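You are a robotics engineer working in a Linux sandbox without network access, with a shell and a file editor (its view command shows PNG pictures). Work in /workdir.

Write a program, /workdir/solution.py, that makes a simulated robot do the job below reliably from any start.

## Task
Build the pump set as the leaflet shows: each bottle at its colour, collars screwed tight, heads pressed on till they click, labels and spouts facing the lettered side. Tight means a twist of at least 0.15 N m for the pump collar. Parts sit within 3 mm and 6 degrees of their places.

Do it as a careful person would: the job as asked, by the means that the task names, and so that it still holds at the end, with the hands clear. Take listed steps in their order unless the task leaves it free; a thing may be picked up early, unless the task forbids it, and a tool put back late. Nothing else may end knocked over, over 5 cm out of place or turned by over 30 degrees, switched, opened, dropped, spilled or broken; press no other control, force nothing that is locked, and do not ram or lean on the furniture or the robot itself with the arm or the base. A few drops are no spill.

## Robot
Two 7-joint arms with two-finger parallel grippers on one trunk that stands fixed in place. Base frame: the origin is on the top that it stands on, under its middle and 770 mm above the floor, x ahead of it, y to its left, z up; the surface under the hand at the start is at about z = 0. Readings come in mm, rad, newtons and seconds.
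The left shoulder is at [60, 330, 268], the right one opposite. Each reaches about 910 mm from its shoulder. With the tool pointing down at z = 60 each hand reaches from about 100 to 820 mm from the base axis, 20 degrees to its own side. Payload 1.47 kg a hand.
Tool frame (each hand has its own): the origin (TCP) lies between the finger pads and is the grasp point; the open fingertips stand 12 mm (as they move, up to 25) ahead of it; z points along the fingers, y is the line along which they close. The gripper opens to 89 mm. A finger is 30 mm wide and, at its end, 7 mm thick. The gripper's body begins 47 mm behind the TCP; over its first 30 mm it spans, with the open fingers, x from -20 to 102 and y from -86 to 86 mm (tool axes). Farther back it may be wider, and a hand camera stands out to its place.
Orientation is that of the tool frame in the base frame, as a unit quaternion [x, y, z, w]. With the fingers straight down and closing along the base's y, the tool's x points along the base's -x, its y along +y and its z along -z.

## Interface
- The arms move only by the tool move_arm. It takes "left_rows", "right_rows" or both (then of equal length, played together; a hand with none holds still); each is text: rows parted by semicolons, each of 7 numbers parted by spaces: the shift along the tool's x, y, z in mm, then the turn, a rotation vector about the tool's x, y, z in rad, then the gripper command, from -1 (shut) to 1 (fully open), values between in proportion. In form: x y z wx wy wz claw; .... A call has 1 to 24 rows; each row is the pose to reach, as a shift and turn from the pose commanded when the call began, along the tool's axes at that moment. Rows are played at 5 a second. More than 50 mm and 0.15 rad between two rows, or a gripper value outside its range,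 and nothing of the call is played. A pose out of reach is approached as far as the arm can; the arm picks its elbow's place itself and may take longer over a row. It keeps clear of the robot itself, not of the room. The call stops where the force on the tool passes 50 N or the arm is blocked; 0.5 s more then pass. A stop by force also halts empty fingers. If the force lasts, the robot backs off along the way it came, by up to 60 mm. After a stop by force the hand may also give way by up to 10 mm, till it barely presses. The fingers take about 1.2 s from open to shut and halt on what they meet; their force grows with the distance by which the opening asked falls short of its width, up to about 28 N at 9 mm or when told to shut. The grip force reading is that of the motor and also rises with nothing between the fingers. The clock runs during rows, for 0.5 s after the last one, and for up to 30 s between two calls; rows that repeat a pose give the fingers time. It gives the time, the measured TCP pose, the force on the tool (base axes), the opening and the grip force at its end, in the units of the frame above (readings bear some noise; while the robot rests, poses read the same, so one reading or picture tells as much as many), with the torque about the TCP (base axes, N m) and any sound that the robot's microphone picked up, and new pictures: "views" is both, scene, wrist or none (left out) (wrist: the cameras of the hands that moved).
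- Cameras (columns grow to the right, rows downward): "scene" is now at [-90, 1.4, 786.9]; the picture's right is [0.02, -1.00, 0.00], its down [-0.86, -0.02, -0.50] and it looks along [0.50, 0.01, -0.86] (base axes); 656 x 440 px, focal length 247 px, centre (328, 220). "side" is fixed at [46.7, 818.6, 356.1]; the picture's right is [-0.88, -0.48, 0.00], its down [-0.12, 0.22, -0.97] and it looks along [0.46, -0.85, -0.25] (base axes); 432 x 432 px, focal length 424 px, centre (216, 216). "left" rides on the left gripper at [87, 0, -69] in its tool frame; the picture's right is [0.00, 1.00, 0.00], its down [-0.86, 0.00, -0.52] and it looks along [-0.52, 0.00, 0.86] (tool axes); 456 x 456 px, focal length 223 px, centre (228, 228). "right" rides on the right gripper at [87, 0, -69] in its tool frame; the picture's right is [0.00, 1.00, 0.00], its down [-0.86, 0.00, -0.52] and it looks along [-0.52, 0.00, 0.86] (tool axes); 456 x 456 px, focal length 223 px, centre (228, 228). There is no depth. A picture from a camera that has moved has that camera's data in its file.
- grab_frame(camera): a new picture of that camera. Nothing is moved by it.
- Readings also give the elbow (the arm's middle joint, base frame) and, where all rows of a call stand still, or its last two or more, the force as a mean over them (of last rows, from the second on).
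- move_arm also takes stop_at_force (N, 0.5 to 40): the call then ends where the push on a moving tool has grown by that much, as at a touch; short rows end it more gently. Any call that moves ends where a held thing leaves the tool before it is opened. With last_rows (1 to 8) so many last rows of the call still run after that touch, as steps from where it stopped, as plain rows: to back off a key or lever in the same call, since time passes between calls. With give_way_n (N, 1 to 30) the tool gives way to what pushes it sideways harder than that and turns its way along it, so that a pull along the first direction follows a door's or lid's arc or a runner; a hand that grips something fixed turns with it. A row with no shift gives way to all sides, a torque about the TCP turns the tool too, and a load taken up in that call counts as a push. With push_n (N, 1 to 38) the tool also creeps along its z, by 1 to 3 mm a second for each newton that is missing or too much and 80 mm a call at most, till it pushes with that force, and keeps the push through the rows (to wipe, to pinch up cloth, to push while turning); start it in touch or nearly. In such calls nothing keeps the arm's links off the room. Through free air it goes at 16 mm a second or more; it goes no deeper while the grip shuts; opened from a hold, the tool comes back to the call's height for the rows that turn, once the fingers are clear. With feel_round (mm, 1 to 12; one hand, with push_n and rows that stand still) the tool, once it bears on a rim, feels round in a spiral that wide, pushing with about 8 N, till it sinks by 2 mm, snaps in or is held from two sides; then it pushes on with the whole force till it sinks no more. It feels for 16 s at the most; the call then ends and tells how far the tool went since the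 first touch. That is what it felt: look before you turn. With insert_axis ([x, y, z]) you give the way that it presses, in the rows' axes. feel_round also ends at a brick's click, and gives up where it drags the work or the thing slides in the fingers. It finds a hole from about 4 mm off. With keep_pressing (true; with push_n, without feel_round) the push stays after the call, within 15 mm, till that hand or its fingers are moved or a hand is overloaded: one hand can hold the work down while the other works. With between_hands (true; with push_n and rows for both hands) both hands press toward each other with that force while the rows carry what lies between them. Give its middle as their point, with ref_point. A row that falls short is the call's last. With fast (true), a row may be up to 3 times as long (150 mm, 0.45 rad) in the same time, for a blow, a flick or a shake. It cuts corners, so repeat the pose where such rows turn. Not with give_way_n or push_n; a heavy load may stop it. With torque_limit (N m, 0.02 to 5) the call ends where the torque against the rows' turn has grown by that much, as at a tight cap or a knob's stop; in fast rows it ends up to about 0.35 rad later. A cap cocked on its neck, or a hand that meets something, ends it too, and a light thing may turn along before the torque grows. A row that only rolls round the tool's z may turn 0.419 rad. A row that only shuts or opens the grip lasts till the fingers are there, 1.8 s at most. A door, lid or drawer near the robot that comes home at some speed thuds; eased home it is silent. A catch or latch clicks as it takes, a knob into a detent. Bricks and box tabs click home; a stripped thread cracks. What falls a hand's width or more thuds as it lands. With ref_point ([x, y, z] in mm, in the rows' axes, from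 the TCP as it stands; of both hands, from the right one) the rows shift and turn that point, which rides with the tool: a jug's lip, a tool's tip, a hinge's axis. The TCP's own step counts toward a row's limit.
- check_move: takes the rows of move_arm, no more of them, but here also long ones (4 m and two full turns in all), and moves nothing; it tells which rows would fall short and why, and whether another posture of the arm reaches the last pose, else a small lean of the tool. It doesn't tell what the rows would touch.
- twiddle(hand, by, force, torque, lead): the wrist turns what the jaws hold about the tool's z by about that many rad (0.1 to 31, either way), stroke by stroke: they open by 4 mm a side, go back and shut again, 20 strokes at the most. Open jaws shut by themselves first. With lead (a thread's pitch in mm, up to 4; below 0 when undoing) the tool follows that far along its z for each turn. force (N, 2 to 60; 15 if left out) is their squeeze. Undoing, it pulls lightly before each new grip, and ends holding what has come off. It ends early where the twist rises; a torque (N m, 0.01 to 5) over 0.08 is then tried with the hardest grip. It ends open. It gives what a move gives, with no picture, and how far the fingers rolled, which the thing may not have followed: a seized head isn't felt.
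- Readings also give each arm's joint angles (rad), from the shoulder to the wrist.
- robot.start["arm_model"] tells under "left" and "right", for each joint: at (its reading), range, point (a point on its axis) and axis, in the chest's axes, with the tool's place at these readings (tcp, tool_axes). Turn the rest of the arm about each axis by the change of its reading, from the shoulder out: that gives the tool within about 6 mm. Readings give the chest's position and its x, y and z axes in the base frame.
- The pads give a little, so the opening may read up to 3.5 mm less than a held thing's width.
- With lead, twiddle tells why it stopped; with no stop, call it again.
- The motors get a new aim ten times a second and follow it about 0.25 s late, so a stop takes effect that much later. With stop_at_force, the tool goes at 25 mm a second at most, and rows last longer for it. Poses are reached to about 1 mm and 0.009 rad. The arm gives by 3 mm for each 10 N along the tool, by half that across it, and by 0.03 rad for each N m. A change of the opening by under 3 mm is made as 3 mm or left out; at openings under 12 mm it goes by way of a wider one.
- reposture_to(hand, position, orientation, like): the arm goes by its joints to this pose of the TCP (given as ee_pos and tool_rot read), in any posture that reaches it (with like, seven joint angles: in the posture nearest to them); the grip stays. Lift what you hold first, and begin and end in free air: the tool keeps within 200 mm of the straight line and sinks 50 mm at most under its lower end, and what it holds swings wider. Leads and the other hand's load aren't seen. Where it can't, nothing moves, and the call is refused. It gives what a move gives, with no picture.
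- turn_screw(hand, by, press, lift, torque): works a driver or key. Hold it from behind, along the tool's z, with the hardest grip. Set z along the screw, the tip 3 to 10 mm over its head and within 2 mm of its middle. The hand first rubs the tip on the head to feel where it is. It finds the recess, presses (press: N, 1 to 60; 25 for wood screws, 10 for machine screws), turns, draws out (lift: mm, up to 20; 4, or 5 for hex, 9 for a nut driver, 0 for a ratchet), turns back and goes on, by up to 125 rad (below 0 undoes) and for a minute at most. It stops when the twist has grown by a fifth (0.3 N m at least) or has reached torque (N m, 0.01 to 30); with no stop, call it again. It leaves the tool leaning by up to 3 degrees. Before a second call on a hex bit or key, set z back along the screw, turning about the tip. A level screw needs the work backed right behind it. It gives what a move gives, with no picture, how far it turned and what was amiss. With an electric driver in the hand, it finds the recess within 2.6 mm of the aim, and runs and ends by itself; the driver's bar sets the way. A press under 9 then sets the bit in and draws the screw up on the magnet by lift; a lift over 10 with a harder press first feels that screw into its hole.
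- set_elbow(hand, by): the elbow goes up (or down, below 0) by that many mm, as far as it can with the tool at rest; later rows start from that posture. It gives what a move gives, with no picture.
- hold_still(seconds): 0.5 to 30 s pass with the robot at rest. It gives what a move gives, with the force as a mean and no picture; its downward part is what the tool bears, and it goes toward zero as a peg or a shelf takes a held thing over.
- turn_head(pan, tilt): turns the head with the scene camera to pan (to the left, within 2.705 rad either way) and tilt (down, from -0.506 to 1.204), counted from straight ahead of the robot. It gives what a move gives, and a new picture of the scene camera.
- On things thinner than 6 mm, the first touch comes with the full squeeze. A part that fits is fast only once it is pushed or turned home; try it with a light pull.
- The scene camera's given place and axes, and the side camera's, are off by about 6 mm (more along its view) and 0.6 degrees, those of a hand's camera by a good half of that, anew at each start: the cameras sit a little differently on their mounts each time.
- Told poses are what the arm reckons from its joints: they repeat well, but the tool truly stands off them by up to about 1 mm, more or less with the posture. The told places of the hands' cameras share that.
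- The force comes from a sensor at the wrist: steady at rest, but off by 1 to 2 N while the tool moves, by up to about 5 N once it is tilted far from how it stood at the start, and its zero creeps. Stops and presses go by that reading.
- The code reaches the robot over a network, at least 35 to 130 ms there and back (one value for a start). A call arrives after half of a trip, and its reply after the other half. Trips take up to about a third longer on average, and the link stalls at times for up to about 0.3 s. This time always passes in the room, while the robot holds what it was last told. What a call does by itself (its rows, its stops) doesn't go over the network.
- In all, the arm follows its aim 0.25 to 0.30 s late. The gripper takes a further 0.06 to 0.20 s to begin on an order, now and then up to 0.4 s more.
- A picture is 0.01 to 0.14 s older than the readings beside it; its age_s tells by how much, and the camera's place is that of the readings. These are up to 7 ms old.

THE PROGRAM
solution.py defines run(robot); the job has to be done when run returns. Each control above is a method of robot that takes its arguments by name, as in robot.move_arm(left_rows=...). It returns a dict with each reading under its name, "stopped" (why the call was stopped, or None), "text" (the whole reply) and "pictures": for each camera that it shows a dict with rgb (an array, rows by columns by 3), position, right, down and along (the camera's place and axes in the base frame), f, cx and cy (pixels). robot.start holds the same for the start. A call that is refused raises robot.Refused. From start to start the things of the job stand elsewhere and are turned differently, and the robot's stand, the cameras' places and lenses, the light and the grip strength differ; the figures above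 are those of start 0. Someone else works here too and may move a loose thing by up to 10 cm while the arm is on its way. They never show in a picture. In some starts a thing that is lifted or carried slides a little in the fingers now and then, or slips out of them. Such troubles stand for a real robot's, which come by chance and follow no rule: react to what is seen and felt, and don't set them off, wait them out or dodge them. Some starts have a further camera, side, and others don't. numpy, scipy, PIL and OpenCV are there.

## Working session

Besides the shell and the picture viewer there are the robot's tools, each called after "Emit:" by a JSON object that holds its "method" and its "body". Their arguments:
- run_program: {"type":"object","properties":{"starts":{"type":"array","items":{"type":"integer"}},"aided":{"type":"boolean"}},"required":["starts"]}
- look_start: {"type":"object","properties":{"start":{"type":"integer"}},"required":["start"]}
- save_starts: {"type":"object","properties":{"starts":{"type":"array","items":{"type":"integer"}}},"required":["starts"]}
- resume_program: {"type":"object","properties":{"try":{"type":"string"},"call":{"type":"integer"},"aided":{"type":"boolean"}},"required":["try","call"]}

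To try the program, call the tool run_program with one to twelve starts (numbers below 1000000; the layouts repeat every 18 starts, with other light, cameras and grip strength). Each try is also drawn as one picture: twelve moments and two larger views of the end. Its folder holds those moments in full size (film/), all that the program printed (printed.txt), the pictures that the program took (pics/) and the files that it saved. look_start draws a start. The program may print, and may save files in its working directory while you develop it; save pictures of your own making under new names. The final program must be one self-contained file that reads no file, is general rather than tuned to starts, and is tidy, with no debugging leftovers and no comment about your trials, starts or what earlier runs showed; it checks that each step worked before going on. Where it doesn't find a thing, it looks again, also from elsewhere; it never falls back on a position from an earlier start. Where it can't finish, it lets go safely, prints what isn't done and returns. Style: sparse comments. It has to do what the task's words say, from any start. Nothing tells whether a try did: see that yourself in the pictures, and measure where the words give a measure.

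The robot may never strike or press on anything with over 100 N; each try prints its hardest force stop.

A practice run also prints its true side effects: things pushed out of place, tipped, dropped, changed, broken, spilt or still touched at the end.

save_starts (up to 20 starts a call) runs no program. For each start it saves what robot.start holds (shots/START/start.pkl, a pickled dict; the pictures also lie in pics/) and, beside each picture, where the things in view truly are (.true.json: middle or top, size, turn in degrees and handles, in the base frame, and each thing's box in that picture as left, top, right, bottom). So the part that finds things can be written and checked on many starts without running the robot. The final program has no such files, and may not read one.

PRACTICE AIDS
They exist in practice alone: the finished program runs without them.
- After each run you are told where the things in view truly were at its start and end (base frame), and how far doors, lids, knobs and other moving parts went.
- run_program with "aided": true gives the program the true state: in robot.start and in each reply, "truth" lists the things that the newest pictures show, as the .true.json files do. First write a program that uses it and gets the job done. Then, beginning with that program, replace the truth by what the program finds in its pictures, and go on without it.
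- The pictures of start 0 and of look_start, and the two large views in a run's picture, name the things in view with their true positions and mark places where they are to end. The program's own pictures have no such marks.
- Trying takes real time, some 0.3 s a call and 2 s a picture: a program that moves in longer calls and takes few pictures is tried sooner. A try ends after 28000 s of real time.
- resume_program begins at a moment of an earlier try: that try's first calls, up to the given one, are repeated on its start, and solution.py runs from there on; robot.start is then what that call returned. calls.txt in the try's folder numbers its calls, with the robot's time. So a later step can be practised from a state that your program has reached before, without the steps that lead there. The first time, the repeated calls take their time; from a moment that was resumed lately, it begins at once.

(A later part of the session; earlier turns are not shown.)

```bash
cd /workdir; cat src/10_geom.py src/20_shapes.py src/30_fit.py
```

```text
"""Builds the pump set: bottles into the caddy, then pumps, collars and heads.

Lengths are in mm and angles in rad; a pose is a 4x4 matrix in the base frame.
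"""
import collections
import contextlib
import functools
import itertools

import cv2
import numpy as np
from scipy.spatial import ConvexHull
from scipy.spatial.transform import Rotation

EX, EY, EZ = np.eye(3)


# ---------------------------------------------------------------- geometry

def norm(v):
    return float(np.linalg.norm(v))


def unit(v):
    v = np.asarray(v, float)
    return v / np.maximum(np.linalg.norm(v, axis=-1, keepdims=True), 1e-12)


def pose(at=(0, 0, 0), turn=(0, 0, 0)):
    T = np.eye(4)
    T[:3, :3] = Rotation.from_rotvec(np.array(turn, float)).as_matrix()
    T[:3, 3] = at
    return T


def shift(x=0.0, y=0.0, z=0.0):
    return pose((x, y, z))


def spin(angle, axis=EZ):
    return pose(turn=angle * axis)


def frame(at, z, x):
    z = unit(z)
    x = unit(np.asarray(x, float) - z * np.dot(x, z))
    T = np.eye(4)
    T[:3] = np.column_stack([x, np.cross(z, x), z, at])
    return T


def inv(T):
    I = np.eye(4)
    I[:3, :3] = T[:3, :3].T
    I[:3, 3] = -T[:3, :3].T @ T[:3, 3]
    return I


def apply(T, X):
    return np.asarray(X, float) @ T[:3, :3].T + T[:3, 3]


def rotvec(T):
    return Rotation.from_matrix(T[..., :3, :3]).as_rotvec()


def between(a, b):
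    return float(np.arccos(np.clip(np.dot(unit(a), unit(b)), -1, 1)))


def tilt(T):
    return between(T[:3, 2], EZ)


def heading(T):
    return float(np.arctan2(T[1, 0], T[0, 0]))


def wrap(angle, period=2 * np.pi):
    return (angle + period / 2) % period - period / 2


def gap(A, B):
    return norm(A[:3, 3] - B[:3, 3])


def blend(A, B, part):
    T = A @ pose(turn=part * rotvec(inv(A) @ B))
    T[:3, 3] = A[:3, 3] + part * (B[:3, 3] - A[:3, 3])
    return T


def angles(n):
    return np.arange(n) * 2 * np.pi / n


def box(xs, ys, zs):
    return np.array(list(itertools.product(xs, ys, zs)), float)


def ring(r, z, n=32):
    a = angles(n)
    return np.column_stack([r * np.cos(a), r * np.sin(a), np.full(n, float(z))])


def lathe(*profile, n=32):
    return np.vstack([ring(r, z, n) for r, z in profile])


def pad(xs, ys, z):
    return box(xs, ys, [z])


class Piece:
    """A convex solid or, with a facing, a flat mark. tone tells how it stands out in a picture."""

    def __init__(self, points, tone=None, facing=None):
        self.points, self.tone, self.facing = np.asarray(points, float), tone, facing
        self.middle = (self.points.max(0) + self.points.min(0)) / 2
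        self.radius = np.linalg.norm(self.points - self.middle, axis=1).max()
        if facing is None:
            self.planes = np.unique(ConvexHull(self.points).equations.round(4), axis=0)

    def distance(self, X):
        return (X @ self.planes[:, :3].T + self.planes[:, 3]).max(-1)

    def entry(self, eye, rays, grow=0.0):
        """Where each ray enters the solid, in units of its length; inf if it misses."""
        slope = rays @ self.planes[:, :3].T
        slope[np.abs(slope) < 1e-9] = 1e-9
        t = (grow - self.planes[:, :3] @ eye - self.planes[:, 3]) / slope
        first = np.where(slope < 0, t, -np.inf).max(1)
        last = np.where(slope > 0, t, np.inf).min(1)
        return np.where((first < last) & (last > 0), first, np.inf)


def skin(pieces, spacing):
    """Points on the surfaces of the pieces, about so far apart."""
    found = []
    for piece in pieces:
        if piece.facing is None:
            X = piece.points
            for a, b, c in X[ConvexHull(X).simplices]:
                n = int(max(norm(a - b), norm(b - c), norm(a - c)) / spacing) + 1
                i, j = np.triu_indices(n + 1)
                found.append(a + np.outer(n - j, b - a) / n + np.outer(i, c - a) / n)
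    found = np.vstack(found)
    return found[np.unique(np.round(found / spacing), axis=0, return_index=True)[1]]


# ---------------------------------------------------------------- shapes

# Weights on the outward slope of red, green, blue and warmth at an outline.
DARK, PALE = np.array([1, 1, 1, 0]) / 3, np.array([0, 0, -0.4, 0.8])
CAMERA = frame((87, 0, -69.3), (-0.5168, 0, 0.8561), EY)
OPEN = 88.8


def reach(width):
    """How far the fingertips stand ahead of the TCP."""
    return float(np.interp(width, (0, 10, 20, 34, 48, 70, 89), (24.3, 25.1, 25.3, 24.8, 23.2, 18.8, 12.1)))


def rounded(half_x, zs, ys, r):
    a = np.linspace(0, np.pi / 2, 5)
    return np.array([(sx * (half_x - r + r * np.cos(t)), y, z + sz * r * (np.sin(t) - 1))
                     for sx in (-1, 1) for z, sz in zip(zs, (-1, 1)) for t in a for y in ys])


def finger_pads(width):
    tip, y = reach(width), width / 2
    return [Piece(points * (1, side, 1), DARK) for side in (-1, 1) for points in (
        rounded(15, (tip - 37, tip - 0.4), (y, y + 1.8), 3), rounded(16, (tip - 39, tip), (y + 1.8, y + 6.5), 3))]


def finger_backs(width):
    tip, y = reach(width), width / 2
    knee = (np.interp(width, (0, 25, 89), (54, 63, 86)), np.interp(width, (0, 25, 89), (-38, -42, -65)))
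    parts = [box((-12, 12), (y + 6, y + 13), (tip - 45, tip - 9)),
             np.vstack([box((-16, 16), (y, y + 15), (tip - 38, tip - 52)), box((-16, 16), (8, 34), (-50,))]),
             np.vstack([box((-8, 8), (y + 6, y + 18), (tip - 39,)), box((-8, 8), (knee[0],), (knee[1] - 8, knee[1] + 6)),
                        box((-8, 8), (30, 52), (-75,))])]
    return [Piece(points * (1, side, 1)) for side in (-1, 1) for points in parts]


PALM = [Piece(np.vstack([box((-28, 28), (-48, 48), (-44,)), box((-38, 38), (-52, 52), (-120, -155))]))]
LENS = [Piece(np.vstack([box((72, 106), (-16, 16), (-64, -100)), box((30,), (-8, 8), (-130,))])),
        Piece(box((-61, -30), (-20, 20), (-78, -120)))]

PITCH, POCKET, CADDY_TOP = 74.0, 25.0, 40.0
CADDY = [Piece(box((-115, 115), (-40, 40), (0, CADDY_TOP)), PALE)]
for _x in (-PITCH, 0, PITCH):
    CADDY += [Piece(pad((_x - POCKET, _x + POCKET), (-POCKET, POCKET), CADDY_TOP), DARK, EZ),
              Piece(pad((_x - 20, _x + 20), (-36, -29), CADDY_TOP), DARK, EZ)]

COLOURS = ("teal", "purple", "orange")
THREAD = 6.0

# Each part has its z along its axis and its label or spout toward -y.
BOTTLE = [Piece(np.vstack([rounded(h, (-h, h), (z,), 2.6)[:, (0, 2, 1)]
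                           for h, z in ((20.4, 0), (23, 2.6), (23, 91.6), (21.7, 93))])),
          Piece(lathe((12, 93), (12, 112.2))), Piece(ring(9.2, 112.2), DARK, EZ)]

PUMP = [Piece(lathe((2.6, -97), (3.1, -96), (3.1, -38.5), n=16), PALE),
        Piece(lathe((3.6, -38.5), (7.6, -28.5), (7.6, 0), n=24), PALE), Piece(lathe((11.9, 0), (11.9, 2.5)), PALE),
        Piece(lathe((7.2, 2.5), (7.2, 19.5), n=24), PALE), Piece(lathe((4, 19.5), (4, 34.7), (3.2, 35.7), n=24), PALE)]

PUMP_TOP = [Piece(piece.points) for piece in PUMP[2:]]

COLLAR = [Piece(lathe((16.9, 0), (16.9, 15.5), (15.6, 20))), Piece(ring(8.2, 20), DARK, EZ), Piece(ring(15.5, 20), None, EZ),
          Piece(ring(13.3, 0), DARK, -EZ), Piece(ring(16.8, 0), None, -EZ)]


def tube(*spine):
    return np.vstack([apply(frame(at, way, EX), ring(3.5, 0, 12)) for at, way in spine])


HEAD = [Piece(lathe((8.6, 0), (8.6, 11.3), n=24), DARK),
        Piece(lathe((9, 11.3), (12.2, 13), (12.2, 21.8), (11.2, 22.8)), DARK),
        Piece(tube(((0, -10, 18.9), -EY), ((0, -32.5, 17.1), (0, -1, -0.3))), DARK),
        Piece(tube(((0, -32.5, 17.1), (0, -1, -0.3)), ((0, -37.4, 12), (0, -1, -1))), DARK)]

SHELF_TOP, SHELF_Y, PUMP_PITCH, BOARD_TOP = 112.0, 90.0, 62.0, 8.0
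RACK = [Piece(box((-105, 105), (-125, 125), (0, BOARD_TOP))), Piece(box((-100, 100), (65, 115), (BOARD_TOP, SHELF_TOP)))]
RACK += [Piece(lathe((3, BOARD_TOP), (3, 19), n=8) + (x, -68, 0)) for x in (-PUMP_PITCH, 0, PUMP_PITCH)]
RACK_FACES = [RACK[0], Piece(pad((-100, 100), (65, 115), SHELF_TOP), None, EZ)]
TABLE = [Piece(box((-200, 1000), (-1000, 1000), (-30, 0)))]
LEAFLET = [Piece(np.vstack([pad((-210, 210), (-97, 97), 0), pad((-210, 210), (25, 50), 267)]))]
MAST = [Piece(box((-80, 85), (-45, 45), (0, 70))), Piece(box((-130, 25), (-45, 45), (0, 900)))]
# The arms stay within these bounds: walls ahead and to the sides, and a wall shelf on brackets to the right.
BOUNDS = [Piece(box((820, 1200), (-1200, 1200), (0, 1200))), Piece(box((-600, 900), (850, 1200), (0, 1200))),
          Piece(box((-600, 480), (-1200, -360), (715, 1200))),
          Piece(np.vstack([pad((-600, 900), (-1200, -560), 720), pad((-600, 900), (-1200, -720), 480),
                           pad((-600, 900), (-1200, -720), 0)]))]
FEET = [Piece(lathe((66, 0), (66, 10), (50, 40), (50, 130), (62, 260), n=12) + (60, y, 0)) for y in (-330, 330)]


# ---------------------------------------------------------------- fitting shapes to pictures

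class Mount:
    """Where a camera sits on what carries it, and the gains that undo its colour cast."""

    def __init__(self, told):
        self.told, self.T = told, told.copy()
        self.gains = np.ones(3, np.float32)


class View:
    def __init__(self, picture, mount, carrier, width=None):
        self.rgb = picture["rgb"].astype(np.float32)
        red, _, blue = cv2.split(self.rgb)
        self.layers = np.dstack([self.rgb, 255 * (red - blue) / (red + blue + 30)])
        self.f, self.centre = picture["f"], np.array([picture["cx"], picture["cy"]]) - 0.5
        self.size = np.array(self.rgb.shape[1::-1])
        self.mount, self.carrier, self.width = mount, carrier, width
        self.hidden = np.zeros(self.rgb.shape[:2], np.uint8)
        if width is not None:
            self.cover(finger_pads(width) + finger_backs(width) + PALM, carrier, 3)

    @property
    def T(self):
        return self.carrier @ self.mount.T

    @property
    def eye(self):
        return self.T[:3, 3]

    def pixels(self, X):
        c = apply(inv(self.T), X)
        return self.centre + self.f * c[..., :2] / np.maximum(c[..., 2:], 1.0)

    def rays(self, uv):
        n = (np.asarray(uv, float) - self.centre) / self.f
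        return np.concatenate([n, np.ones_like(n[..., :1])], -1) @ self.T[:3, :3].T

    def on_level(self, uv, z):
        rays = self.rays(uv)
        return self.eye + rays * (z - self.eye[2]) / np.minimum(rays[..., 2:], -0.05)

    def scale(self, X):
        """Pixels to the mm at X."""
        return self.f / max(apply(inv(self.T), X)[2], 1.0)

    def inside(self, uv, edge=2):
        return ((uv >= edge) & (uv <= self.size - 1 - edge)).all(-1)

    def sample(self, image, uv, smooth=cv2.INTER_LINEAR):
        grid = np.asarray(uv, np.float32).reshape(-1, 1, 2)
        parts = [cv2.remap(image, grid[i:i + 30000], None, smooth, borderMode=cv2.BORDER_REPLICATE)
                 for i in range(0, len(grid), 30000)]
        return np.concatenate(parts).reshape(uv.shape[:-1] + image.shape[2:])

    def clear(self, uv):
        return self.inside(uv) & (self.sample(self.hidden, uv, cv2.INTER_NEAREST) == 0)

    def silhouette(self, pieces, T, grow=0):
        mask = np.zeros_like(self.hidden)
        for piece in pieces:
            X = apply(T, piece.points)
            if apply(inv(self.T), X)[:, 2].max() > 5:
                hull = cv2.convexHull(np.clip(self.pixels(X), -2e4, 2e4).astype(np.float32))
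                cv2.fillConvexPoly(mask, np.round(hull * 16).astype(np.int32), 1, shift=4)
        return cv2.dilate(mask, disc(grow)) if grow else mask

    def cover(self, pieces, T, grow):
        self.hidden |= self.silhouette(pieces, T, grow)


def disc(r):
    return cv2.getStructuringElement(cv2.MORPH_ELLIPSE, (2 * r + 1, 2 * r + 1))


class Body:
    """A shape at a pose, which a fit may change by about slack (shift and turn, base axes)."""

    def __init__(self, pieces, T, slack=(20, 20, 20, 0.5, 0.5, 0.5), pivot=(0, 0, 0), held=False, screens=()):
        self.pieces, self.T, self.guess = pieces, T.copy(), T.copy()
        self.slack, self.pivot = np.maximum(np.array(slack, float), 1e-5), np.array(pivot, float)
        self.held, self.screens = held, screens
        self.support, self.count = 0.0, 0

    def seen_from(self, view):
        return view.carrier @ self.T if self.held else self.T


def in_sight(screens, eye, X):
    """Which points are not hidden from the eye."""
    seen = np.ones(len(X), bool)
    centre = X.mean(0)
    spread = np.linalg.norm(X - centre, axis=1).max()
    for pieces, T in screens:
        back = inv(T)
        start, ray = apply(back, eye), back[:3, :3] @ (centre - eye)
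        for piece in pieces:
            along = np.clip(np.dot(piece.middle - start, ray) / np.dot(ray, ray), 0, 1)
            if piece.facing is None and norm(start + along * ray - piece.middle) < piece.radius + spread + 1:
                seen &= piece.entry(start, (X - eye) @ T[:3, :3], 1.0) > 0.985
    return seen


def outline(body, view, spacing=2.5):
    """The visible edge points of a body, with their outward normals in the picture and their tones."""
    T = body.seen_from(view)
    eye = apply(inv(T), view.eye)
    solids = [p for p in body.pieces if p.facing is None]
    found = [(np.zeros((0, 3)), np.zeros((0, 2)), np.zeros((0, 4)))]
    for piece in body.pieces:
        if piece.facing is not None and np.dot(unit(eye - piece.middle), piece.facing) < 0.2:
            continue
        X = apply(T, piece.points)
        if apply(inv(view.T), X)[:, 2].min() < 15:
            continue
        uv = view.pixels(X)
        order = cv2.convexHull(uv.astype(np.float32), returnPoints=False)[:, 0]
        step = uv[np.roll(order, -1)] - uv[order]
        length = np.linalg.norm(step, axis=1)
        ends = np.cumsum(length)
        along = np.arange(spacing / 2, ends[-1], spacing)
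        if len(along) < 3:
            continue
        i = np.searchsorted(ends, along)
        part = (1 - (ends[i] - along) / length[i])[:, None]
        P = piece.points[order[i]] * (1 - part) + piece.points[np.roll(order, -1)[i]] * part
        normal = unit(step[i])[:, ::-1] * (1, -1)
        at = view.pixels(apply(T, P))
        keep = view.inside(at) if body.held else view.clear(at)
        if not keep.any():
            continue
        P, normal, at = P[keep], normal[keep], at[keep]
        keep = np.ones(len(P), bool)
        beside = view.rays(at + 1.5 * normal) @ T[:3, :3]
        for other in solids:
            if other is piece:
                continue
            if piece.facing is None:
                keep &= np.isinf(other.entry(eye, beside))
            else:
                keep &= other.entry(eye, P - eye) > 1 - 1.5 / norm(eye)
        tone = np.zeros(4) if piece.tone is None else piece.tone
        found.append((P[keep], normal[keep], np.tile(tone, (keep.sum(), 1))))
    P, normal, tone = (np.concatenate(column) for column in zip(*found))
    keep = in_sight(body.screens, apply(body.T, eye), apply(body.T, P)) if len(P) else slice(0)
    return P[keep], normal[keep], tone[keep]


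def find_edges(view, at, normal, tone, span):
    """For each outline point: how far along its normal the picture's edge lies, and how strong that is."""
    wide = max(3, int(1.2 * span))
    s = np.arange(-2 * span - wide - 1, 2 * span + wide + 1.1) / 2
    line = at[:, None] + s[None, :, None] * normal[:, None]
    side = normal[:, None, ::-1] * (1, -1)
    profile = sum(view.sample(view.layers, line + k * side, cv2.INTER_CUBIC) for k in (-1, 0, 1)) / 3
    n = len(s) - 2 * wide
    slope = sum(profile[:, wide + k:][:, :n] - profile[:, wide - k:][:, :n] for k in range(1, wide + 1)) / wide
    s = s[wide:-wide]
    strength = np.where(tone.any(1)[:, None], (slope * tone[:, None]).sum(2), np.linalg.norm(slope, axis=2) / 1.5)
    peak = (strength[:, 1:-1] >= strength[:, :-2]) & (strength[:, 1:-1] > strength[:, 2:])
    merit = np.where(peak, np.minimum(strength[:, 1:-1], 40 * span) * np.exp(-0.5 * (s[1:-1] / span) ** 2), 0)
    k, row = merit.argmax(1) + 1, np.arange(len(at))
    a, b, c = strength[row, k - 1], strength[row, k], strength[row, k + 1]
    offset = s[k] + 0.25 * np.clip((c - a) / np.maximum(2 * b - a - c, 1e-6), -1, 1)
    return offset, np.where(merit.max(1) > 0, b, 0)


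def refine(bodies, views, spans=(3, 2, 1, 0), mount=None):
    """Moves the bodies, and the camera's mount if given, till the outlines lie on the pictures' edges.

    spans tells, round by round, within how many mm the edges are sought.
    """
    n = 6 * len(bodies)
    for within in spans:
        pairs = []
        for (b, body), view in itertools.product(enumerate(bodies), views):
            P, normal, tone = outline(body, view)
            if len(P):
                X = apply(body.seen_from(view), P)
                at, span = view.pixels(X), np.clip(round(2 * within * view.scale(X.mean(0))) / 2, 1.5, 14)
                offset, strength = find_edges(view, at, normal, tone, span)
                pairs.append((b, view, P, normal, at + normal * offset[:, None], np.clip((strength - 6) / 20, 0, 1), span))
        for _ in range(4):
            H, g = np.zeros((n + 6, n + 6)), np.zeros(n + 6)
            hits = np.zeros((len(bodies), 2))
            for b, view, P, normal, edge, weight, span in pairs:
                body = bodies[b]
                T = body.seen_from(view)
                X = apply(T, P)
                c = apply(inv(view.T), X)
                miss = ((view.pixels(X) - edge) * normal).sum(1)
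                pull = view.f / c[:, 2:] * np.column_stack([normal, -(normal * c[:, :2]).sum(1) / c[:, 2]])
                own = pull @ (body.T @ inv(T) @ view.T)[:3, :3].T
                J = np.zeros((len(P), n + 6))
                J[:, 6 * b:6 * b + 6] = np.hstack([own, np.cross((P - body.pivot) @ body.T[:3, :3].T, own)])
                J[:, n:] = -np.hstack([pull, np.cross(c, pull)])
                w = weight / (1 + (miss / (0.5 * span - 0.3)) ** 2) ** 2
                H += J.T @ (J * w[:, None])
                g += J.T @ (w * miss)
                hits[b] += ((weight > 0.2) & (np.abs(miss) < 0.9)).sum(), len(P)
            slack = np.concatenate([body.slack for body in bodies] + [(2, 2, 3, 0.006, 0.006, 0.006) if mount else [1e-7] * 6])
            drift = [np.append(apply(body.T, body.pivot) - apply(body.guess, body.pivot), rotvec(body.T @ inv(body.guess)))
                     for body in bodies]
            moved = inv(mount.told) @ mount.T if mount else np.eye(4)
            drift = np.concatenate(drift + [moved[:3, 3], rotvec(moved)])
            step = -np.linalg.solve(H + np.diag(slack ** -2), g + drift / slack ** 2)
            for b, body in enumerate(bodies):
                centre = apply(body.T, body.pivot)
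                body.T = pose(centre + step[6 * b:6 * b + 3], step[6 * b + 3:6 * b + 6]) @ pose(-centre) @ body.T
                body.support, body.count = hits[b, 0] / max(hits[b, 1], 1), int(hits[b, 1])
            if mount:
                mount.T = mount.T @ pose(step[n:n + 3], step[n + 3:])
    return bodies[0]
```

```bash
cd /workdir; cat src/40_find.py src/45_kinds.py
```

```text
# ---------------------------------------------------------------- finding things

def ramp(x, zero, one):
    return np.clip((x - zero) / (one - zero), 0, 1)


def balance(views):
    """Sets a camera's gains so that the table has the colour of wood."""
    spots = np.array([(x, y, 0) for x in range(120, 520, 10) for y in range(-480, 500, 10)], float)
    seen = []
    for view in views:
        uv = view.pixels(spots)
        seen.append(view.sample(view.rgb, uv)[view.clear(uv) & (np.linalg.norm(spots - view.eye, axis=1) < 520)])
    seen = np.vstack(seen) + 8
    views[0].mount.gains = np.float32((1.27, 1, 0.68) / np.median(seen / seen[:, 1:2], axis=0))


@functools.lru_cache(24)
def tints(view):
    """Layers from 0 to 1 that tell how much each pixel looks like each material."""
    rgb = cv2.GaussianBlur(view.rgb * view.mount.gains, (0, 0), 0.7)
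    rgb *= 150 / np.median(rgb.mean(2)[view.hidden == 0])
    r, g, b = cv2.split(np.log(rgb + 12))
    light = (r + g + b) / 3 - np.log(162)
    layers = {"teal": ramp(g - r, 0.08, 0.25), "purple": ramp(b - g, 0.1, 0.3) * ramp(r - g, 0, 0.1),
              "orange": ramp(r - g, 0.4, 0.55) * ramp(b - g, 0.1, -0.1), "dark": ramp(light, -0.1, -1.1),
              "hole": ramp(rgb.max(2), 70, 30), "board": ramp(r - g, 0.34, 0.08) * ramp(g - b, 0.02, 0.12)}
    plain = (1 - layers["teal"]) * (1 - layers["purple"])
    grey = plain * ramp(r - b, 0.5, 0.1)
    black = plain * ramp(rgb[..., 0] - 0.6 * rgb[..., 2], 80, 35)
    return dict(layers, grey=grey, white=grey * ramp(light, -0.3, 0.2), black=black)


@functools.lru_cache(24)
def steepness(view):
    """A weight for each pixel: high where it looks straight down."""
    uv = np.dstack(np.meshgrid(*map(np.arange, view.size)))
    return (ramp(-unit(view.rays(uv))[..., 2], 0.35, 1) ** 1.5 * (view.hidden == 0)).astype(np.float32)


def sweep(views, probes, turns, low, high, cell, screens=()):
    """Scores the shape, turned each way, at each place of a level grid. Returns the scores and the places.

    A probe is a material, a weight and the shape's points that should (or, below 0, should not) show it.
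    """
    size = np.round((np.array(high) - low) / cell).astype(int) + 1
    edge = int(max(np.linalg.norm(points, axis=1).max() for _, _, points in probes) / cell + 60 / cell) + 1
    whole = tuple(int(n) for n in size[::-1] + 2 * edge)
    corners = np.float32([(0, 0), (0, 1), (1, 0), (1, 1)]) * 50

    def warp(image, H):
        return cv2.warpPerspective(image, H, whole, flags=cv2.INTER_LINEAR | cv2.WARP_INVERSE_MAP)

    @functools.lru_cache(None)
    def sights(z):
        found = []
        for view in views:
            X = np.column_stack([low + (corners[:, ::-1] - edge) * cell, np.full(4, z)])
            c = apply(inv(view.T), X)
            c = np.column_stack([view.f * c[:, :2] + c[:, 2:] * view.centre, c[:, 2]])
            H = np.column_stack([(c[2] - c[0]) / 50, (c[1] - c[0]) / 50, c[0]])
            weight = steepness(view) * np.float32((400 / max(view.eye[2] - z, 100)) ** 1.5)
            tall = [(Piece(np.maximum(apply(T, piece.points), (-1e4, -1e4, z)), facing=EZ)) for pieces, T in screens
                    for piece in pieces if apply(T, piece.points)[:, 2].max() > z + 10]
            weight = weight * (1 - view.silhouette(tall, np.eye(4)))
            found.append((H, warp(weight, H)))
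        return found

    @functools.lru_cache(None)
    def level(tint, z, unseen):
        total = sum(weight * warp(tints(view)[tint], H) for view, (H, weight) in zip(views, sights(z)))
        return (total + 0.1 * unseen) / (sum(weight for _, weight in sights(z)) + 0.1)

    scores = np.zeros((len(turns), *size), np.float32)
    for score, T in zip(scores, turns):
        for tint, weight, points in probes:
            cells = np.round(apply(T, points) / (cell, cell, 4)).astype(int) + (edge, edge, 0)
            score += weight / len(points) * sum(
                level(tint, 4 * max(k, 0), 0.6 * (weight < 0))[i:i + size[0], j:j + size[1]] for i, j, k in cells)
    return scores, low + cell * np.dstack(np.meshgrid(*map(np.arange, size), indexing="ij"))


def peaks(scores, places, turns, count, apart):
    """The best poses, each some way from the others."""
    best, found = scores.max(0), []
    for _ in range(count):
        i, j = np.unravel_index(best.argmax(), best.shape)
        found.append((float(best[i, j]), shift(*places[i, j]) @ turns[scores[:, i, j].argmax()]))
        best = np.where(np.linalg.norm(places - places[i, j], axis=2) < apart, -9, best)
    return found


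def border(x, y, z, step):
    xs, ys = (np.linspace(*span, int(abs(span[1] - span[0]) / step) + 2) for span in (x, y))
    return np.vstack([pad(xs, y, z), pad(x, ys[1:-1], z)])


FLOOR = np.array([20, -620]), np.array([760, 640])
CADDY_PROBES = [("white", 1, np.vstack([pad(np.linspace(-108, 108, 11), [33], 40), pad((-107, -37, 37, 107), (-32, -10, 10), 40)])),
                ("white", -0.7, border((-128, 128), (-53, 53), 40, 30))]
CADDY_PROBES += [(colour, 0.4, pad(PITCH * (k - 1) + np.array([-12, 0, 12]), (-35, -31), 40)) for k, colour in enumerate(COLOURS)]
RACK_PROBES = [("board", 1, border((-96, 96), (-116, 30), 8, 25)),
               ("board", -1, np.vstack([pad((-116, 116), np.linspace(-136, 30, 8), 4), pad(np.linspace(-93, 93, 9), [-136], 4)])),
               ("board", 0.5, pad((-90, -31, 31, 90), (72, 90, 108), SHELF_TOP)),
               ("white", 0.5, pad((-PUMP_PITCH, 0, PUMP_PITCH), [SHELF_Y], 120))]
LEAFLET_PROBES = [("grey", 1, np.vstack([pad(np.linspace(-195, 195, 12), [-97 + 0.46 * z], z) for z in (16, 48, 100)])),
                  ("grey", -1, np.vstack([pad(np.linspace(-195, 195, 12), [-115], 0), pad((-235, 235), (-95, -70, -45), 0)]))]


def spot(views, probes, yaws, cell):
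    """The best score and pose of a large thing that stands on the table."""
    turns = [spin(yaw) for yaw in yaws]
    return peaks(*sweep(views, probes, turns, *FLOOR, cell), turns, 1, 0)[0]


def calibrate(near, far, caddy):
    """Finds how a hand's camera sits on it, from the caddy seen from several sides."""
    body = Body(CADDY, caddy, (20, 20, 0.7, 0.001, 0.001, 0.1))
    refine([body], near, (10, 8, 6, 4, 2), near[0].mount)
    return refine([body], near + far, (3, 2, 0, 0), near[0].mount)


def best_views(views, centre, size, count=5):
    """The nearest views that show all of a thing from above."""
    corners = centre + box(*[(-size, size)] * 3)
    fit = [view for view in views if view.clear(view.pixels(centre)) and view.inside(view.pixels(corners)).all()
           and unit(view.eye - centre)[2] > 0.5]
    return sorted(fit, key=lambda view: norm(view.eye - centre))[:count]


def overlap(kind, T, views):
    """How well the shape covers the pixels of its material, and no others near it."""
    shares = []
    for view in views:
        seen, tint = view.hidden == 0, tints(view)[kind.tint]
        inner = view.silhouette(kind.pieces, T) * seen
        outer = cv2.dilate(inner, np.ones((1 + 2 * int(0.2 * kind.length * view.scale(T[:3, 3])),) * 2, np.uint8)) * seen
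        shares.append((tint * inner).sum() / (inner.sum() + (tint * (outer - inner)).sum() + 1))
    return float(np.mean(shares))


def identify(kind, views, near, screens):
    """Fits the part near a place in each way that it may lie there. Returns the fits, the best first."""
    def ranked(poses, spans):
        fits = [refine([Body(kind.pieces, T, (6, 6, 4, 0.25, 0.25, 0.3), kind.middle, screens=screens)], views, spans)
                for T in poses]
        for fit in fits:
            fit.merit = fit.support + overlap(kind, fit.T, views)
        return sorted(fits, key=lambda fit: -fit.merit)

    def reversed_poses(poses):
        return [T @ shift(z=2 * kind.waist) @ spin(np.pi, EY) for T in poses if abs(T[2, 2]) < 0.6]

    poses, within = [], 24 if kind.length > 100 else 14
    for rest in kind.rests:
        turns = kind.turns(36, (0, BOARD_TOP), [rest])
        scores, places = sweep(views, kind.probes, turns, near[:2] - within, near[:2] + within, 2, screens)
        scores, places = scores.reshape(len(turns), -1), places.reshape(-1, 2)
        guesses = [(scores[k].max(), shift(*places[scores[k].argmax()]) @ turns[k]) for k in np.argsort(-scores.max(1))[:48]]
        guesses = [T for _, T in sorted(guesses, key=lambda guess: -guess[0] - overlap(kind, guess[1], views))]
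        poses += guesses[:2] + [T for T in guesses[2:] if kind.apart(T, guesses[0]) > 2][:1]
    poses = [fit.T for fit in ranked(poses, (6, 4, 4, 3, 0))[:4]]
    fits, random = ranked(poses + reversed_poses(poses[:2]), (5, 3, 2, 2, 1, 0)), np.random.default_rng(0)
    for _ in range(3):
        if 0.25 < fits[0].support < 0.65:
            T = fits[0].T
            centre = apply(T, kind.middle)
            moves = kind.length * (random.normal(0, 0.04, (5, 3)) + np.outer((-0.28, -0.14, 0, 0.14, 0.28), T[:3, 2]))
            poses = [pose(centre + move * (1, 1, 0), random.normal(0, 0.15) * EZ) @ pose(-centre) @ T for move in moves]
            poses += reversed_poses([T])
            fits = sorted(fits + ranked(poses, (8, 6, 4, 3, 2, 1, 0)), key=lambda fit: -fit.merit)
    return fits


def face_label(colour, T, views, screens):
    """Turns a bottle's pose till its -y is the labelled face. Also tells how clear the case is."""
    spots = box(np.linspace(-15, 15, 7), [-23], np.linspace(47, 83, 9))
    sides, shares = [T @ spin(a) for a in angles(4)], []
    for side in sides:
        total, weights = 0.05, 0.1
        for view in views:
            X = apply(side, spots)
            seen = view.clear(view.pixels(X)) & in_sight(screens, view.eye, X)
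            weight = seen * ramp(np.dot(unit(X.mean(0) - view.eye), side[:3, 1]), 0.25, 0.55)
            total += (weight * (1 - view.sample(tints(view)[colour], view.pixels(X)))).mean()
            weights += weight.mean()
        shares.append(total / weights)
    return sides[np.argmax(shares)], float(np.diff(sorted(shares))[-1])


# ---------------------------------------------------------------- the parts

DOWN = frame((0, 0, 0), -EZ, EX)


TAKE, GIVE, CLEAR = "to put it in its place", "to pass it to the other hand", "to get it out of a tight spot"


class Grasp:
    """A pinch on a part's axis at a height, so far from the pads' middle line and tips. T is the tool in the part's frame."""

    def __init__(self, use, width, play, height, turn, aside, inset, cost):
        self.use, self.width, self.opening, self.cost = use, width, width + 2 * play, cost
        self.pinch = np.array([0, 0, height], float)
        self.T = pose(self.pinch) @ turn @ DOWN @ shift(aside, 0, inset - reach(width))


def takes(width, play, depths, azimuths):
    """Grasps from the part's top. A pitched pad has the axis near its low corner."""
    return [Grasp(TAKE, width, play, height, spin(azimuth) @ spin(pitch, EY), (inset - 15) * 2 * pitch, inset,
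                  0.5 * i + 2 * abs(pitch) + extra)
            for i, (height, inset) in enumerate(depths) for azimuth, extra in azimuths for pitch in (0, -0.25, 0.25, -0.5, 0.5)]


def gives(width, play, depths, count):
    """Grasps that leave the part's top free."""
    return [Grasp(GIVE, width, play, height, spin(azimuth) @ spin(pitch, EY), (15 - edge) * np.clip(2 * np.sin(pitch), -1, 1),
                  inset, 4 + i + 16 * max(np.cos(pitch), 0) ** 2)
            for i, (height, edge, inset) in enumerate(depths) for azimuth in angles(count)
            for pitch in np.radians([70, 80, 90, 105, 120, 140, 160, 180, 200, 220, 240, 255, 270, 280, 290])]


def ends(length):
    """Grasps on both ends of a lying part."""
    return [Grasp(CLEAR, length, 4.5, length / 2, spin(azimuth) @ spin(side * np.pi / 2, EX), 0, inset, 10 - 0.4 * inset)
            for inset in (1, -2, -4.5) for azimuth in angles(24) for side in (-1, 1)]


class Kind:
    """A sort of part: its shape, its looks, the ways it can lie (lean and roll), and how it is handled.

    level is the height of its origin once in place, entry how far above that it begins to engage,
    drop the height from which nothing more can catch it, and play how far off its axis it still goes in.
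    """

    def __init__(self, name, pieces, probes, lies, period, waist, level, entry, drop, play, grasps):
        self.name, self.pieces, self.probes, self.tint = name, pieces, probes, probes[0][0]
        self.period, self.waist, self.grasps = period, waist, grasps
        self.level, self.entry, self.drop, self.play = level, entry, drop, play
        self.points = np.vstack([piece.points for piece in pieces])
        self.middle = np.array([0, 0, (self.points[:, 2].min() + self.points[:, 2].max()) / 2])
        self.length, self.round = float(np.ptp(self.points, axis=0).max()), period < 1
        self.corners = skin(pieces, 22)
        self.rests = [self.resting(spin(lean, EX) @ spin(roll) @ pose(-self.middle)) for lean, roll in lies]

    def resting(self, T):
        return shift(z=-apply(T, self.points)[:, 2].min()) @ T

    def apart(self, A, B):
        """The angle between two poses, leaving out turns that the shape doesn't show."""
        D = inv(A) @ B
        return np.hypot(tilt(D), wrap(np.arctan2(D[1, 0] - D[0, 1], D[0, 0] + D[1, 1]), self.period))

    def turns(self, count, floors, rests=None):
        return [shift(z=z) @ spin(a) @ rest for z in floors for rest in rests or self.rests for a in angles(count)
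                if a < self.period - 0.01 or 0.1 < tilt(rest) < 3]


def bottle(colour):
    inside = np.vstack([box((-17, 17), (-17, 17), (8, 50, 76, 90)), ring(11, 104, 4)])
    outside = np.vstack([box((-31, 31), (-14, 14), (20, 90)), box((-30, 30), (-30, 30), (20, 90)), pad((-20, 20), (-9, 9), 108),
                         pad((-10, 10), (-10, 10), -9), [(0, 0, 120)] * 2])
    probes = [(colour, 1, inside), (colour, -0.8, outside), ("hole", 0.25, ring(5, 112, 4)),
              ("white", 0.3, box((-12, 12), (-12, 12), (54, 76))), ("white", -0.3, outside)]
    return Kind(colour + " bottle", BOTTLE, probes, [(0, 0), (0.22, 0), (0.22, np.pi / 4), (np.pi / 2, 0)], np.pi / 2,
                waist=46.5, level=12, entry=28, drop=20, play=2,
                grasps=takes(48, 8, [(80, 13)], [(a, 0) for a in angles(4)]) + gives(48, 8, [(30, 15, 12), (42, 15, 8)], 4))


ALL_ROUND = [(a, 0) for a in angles(16)]
BOTTLES = [bottle(colour) for colour in COLOURS]
PUMPS = Kind("pump", PUMP, [("white", 1, box([0], [0], (-80, -60, -40, -25, -15, -5, 0, 5, 15, 28))),
                            ("white", -1, box((-17, 17), [0], (-80, -55, -30, -10, 12, 30)))],
             [(1.48, 0)], 0.1, waist=-5, level=124, entry=97, drop=15, play=3,
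             grasps=takes(14.3, 8, [(12, 7.5)], ALL_ROUND) + gives(15, 6, [(-14, 6, 5)], 24))
COLLARS = Kind("collar", COLLAR, [("grey", 1, ring(12.5, 18, 10)), ("dark", 0.6, ring(3, 18, 4)),
                                  ("dark", -0.6, ring(12.5, 18, 10)), ("grey", -1, ring(25, 12, 10))],
               [(0, 0), (np.pi, 0), (np.pi / 2, 0)], 0.1, waist=10, level=116, entry=44, drop=6.5, play=0.8,
               grasps=takes(34, 5.5, [(11.5, 7), (14.5, 5)], ALL_ROUND) + gives(34, 5, [(1, 4.5, 5)], 24) + ends(20))
HEADS = Kind("head", HEAD, [("black", 1, np.vstack([lathe((4, 4), (7, 17), n=4), [(0, -17, 18.5), (0, -25, 18), (0, -33, 16)]])),
                            ("black", -1, np.vstack([ring(19, 15, 8)[[0, 1, 2, 3, 4, 5, 7]], pad((-10, 10), [-28], 17),
                                                    [(0, -19, 4), (0, 0, -7), (0, 0, 30)]]))],
             [(0, 0), (np.pi, 0)] + [(lean, s * 1.34) for lean in (1.3, 1.57) for s in (-1, 1)], 2 * np.pi,
             waist=15, level=148.8, entry=11, drop=9.3, play=1,
             grasps=takes(24.8, 6, [(17.5, 7.5), (18, 5)], [(s * np.pi / 2 + d, abs(d)) for s in (-1, 1) for d in (0, -0.3, 0.3)])
             + gives(17.2, 5, [(2.5, 5, 5), (3, 4, 3.2)], 36) + ends(22.8))
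```

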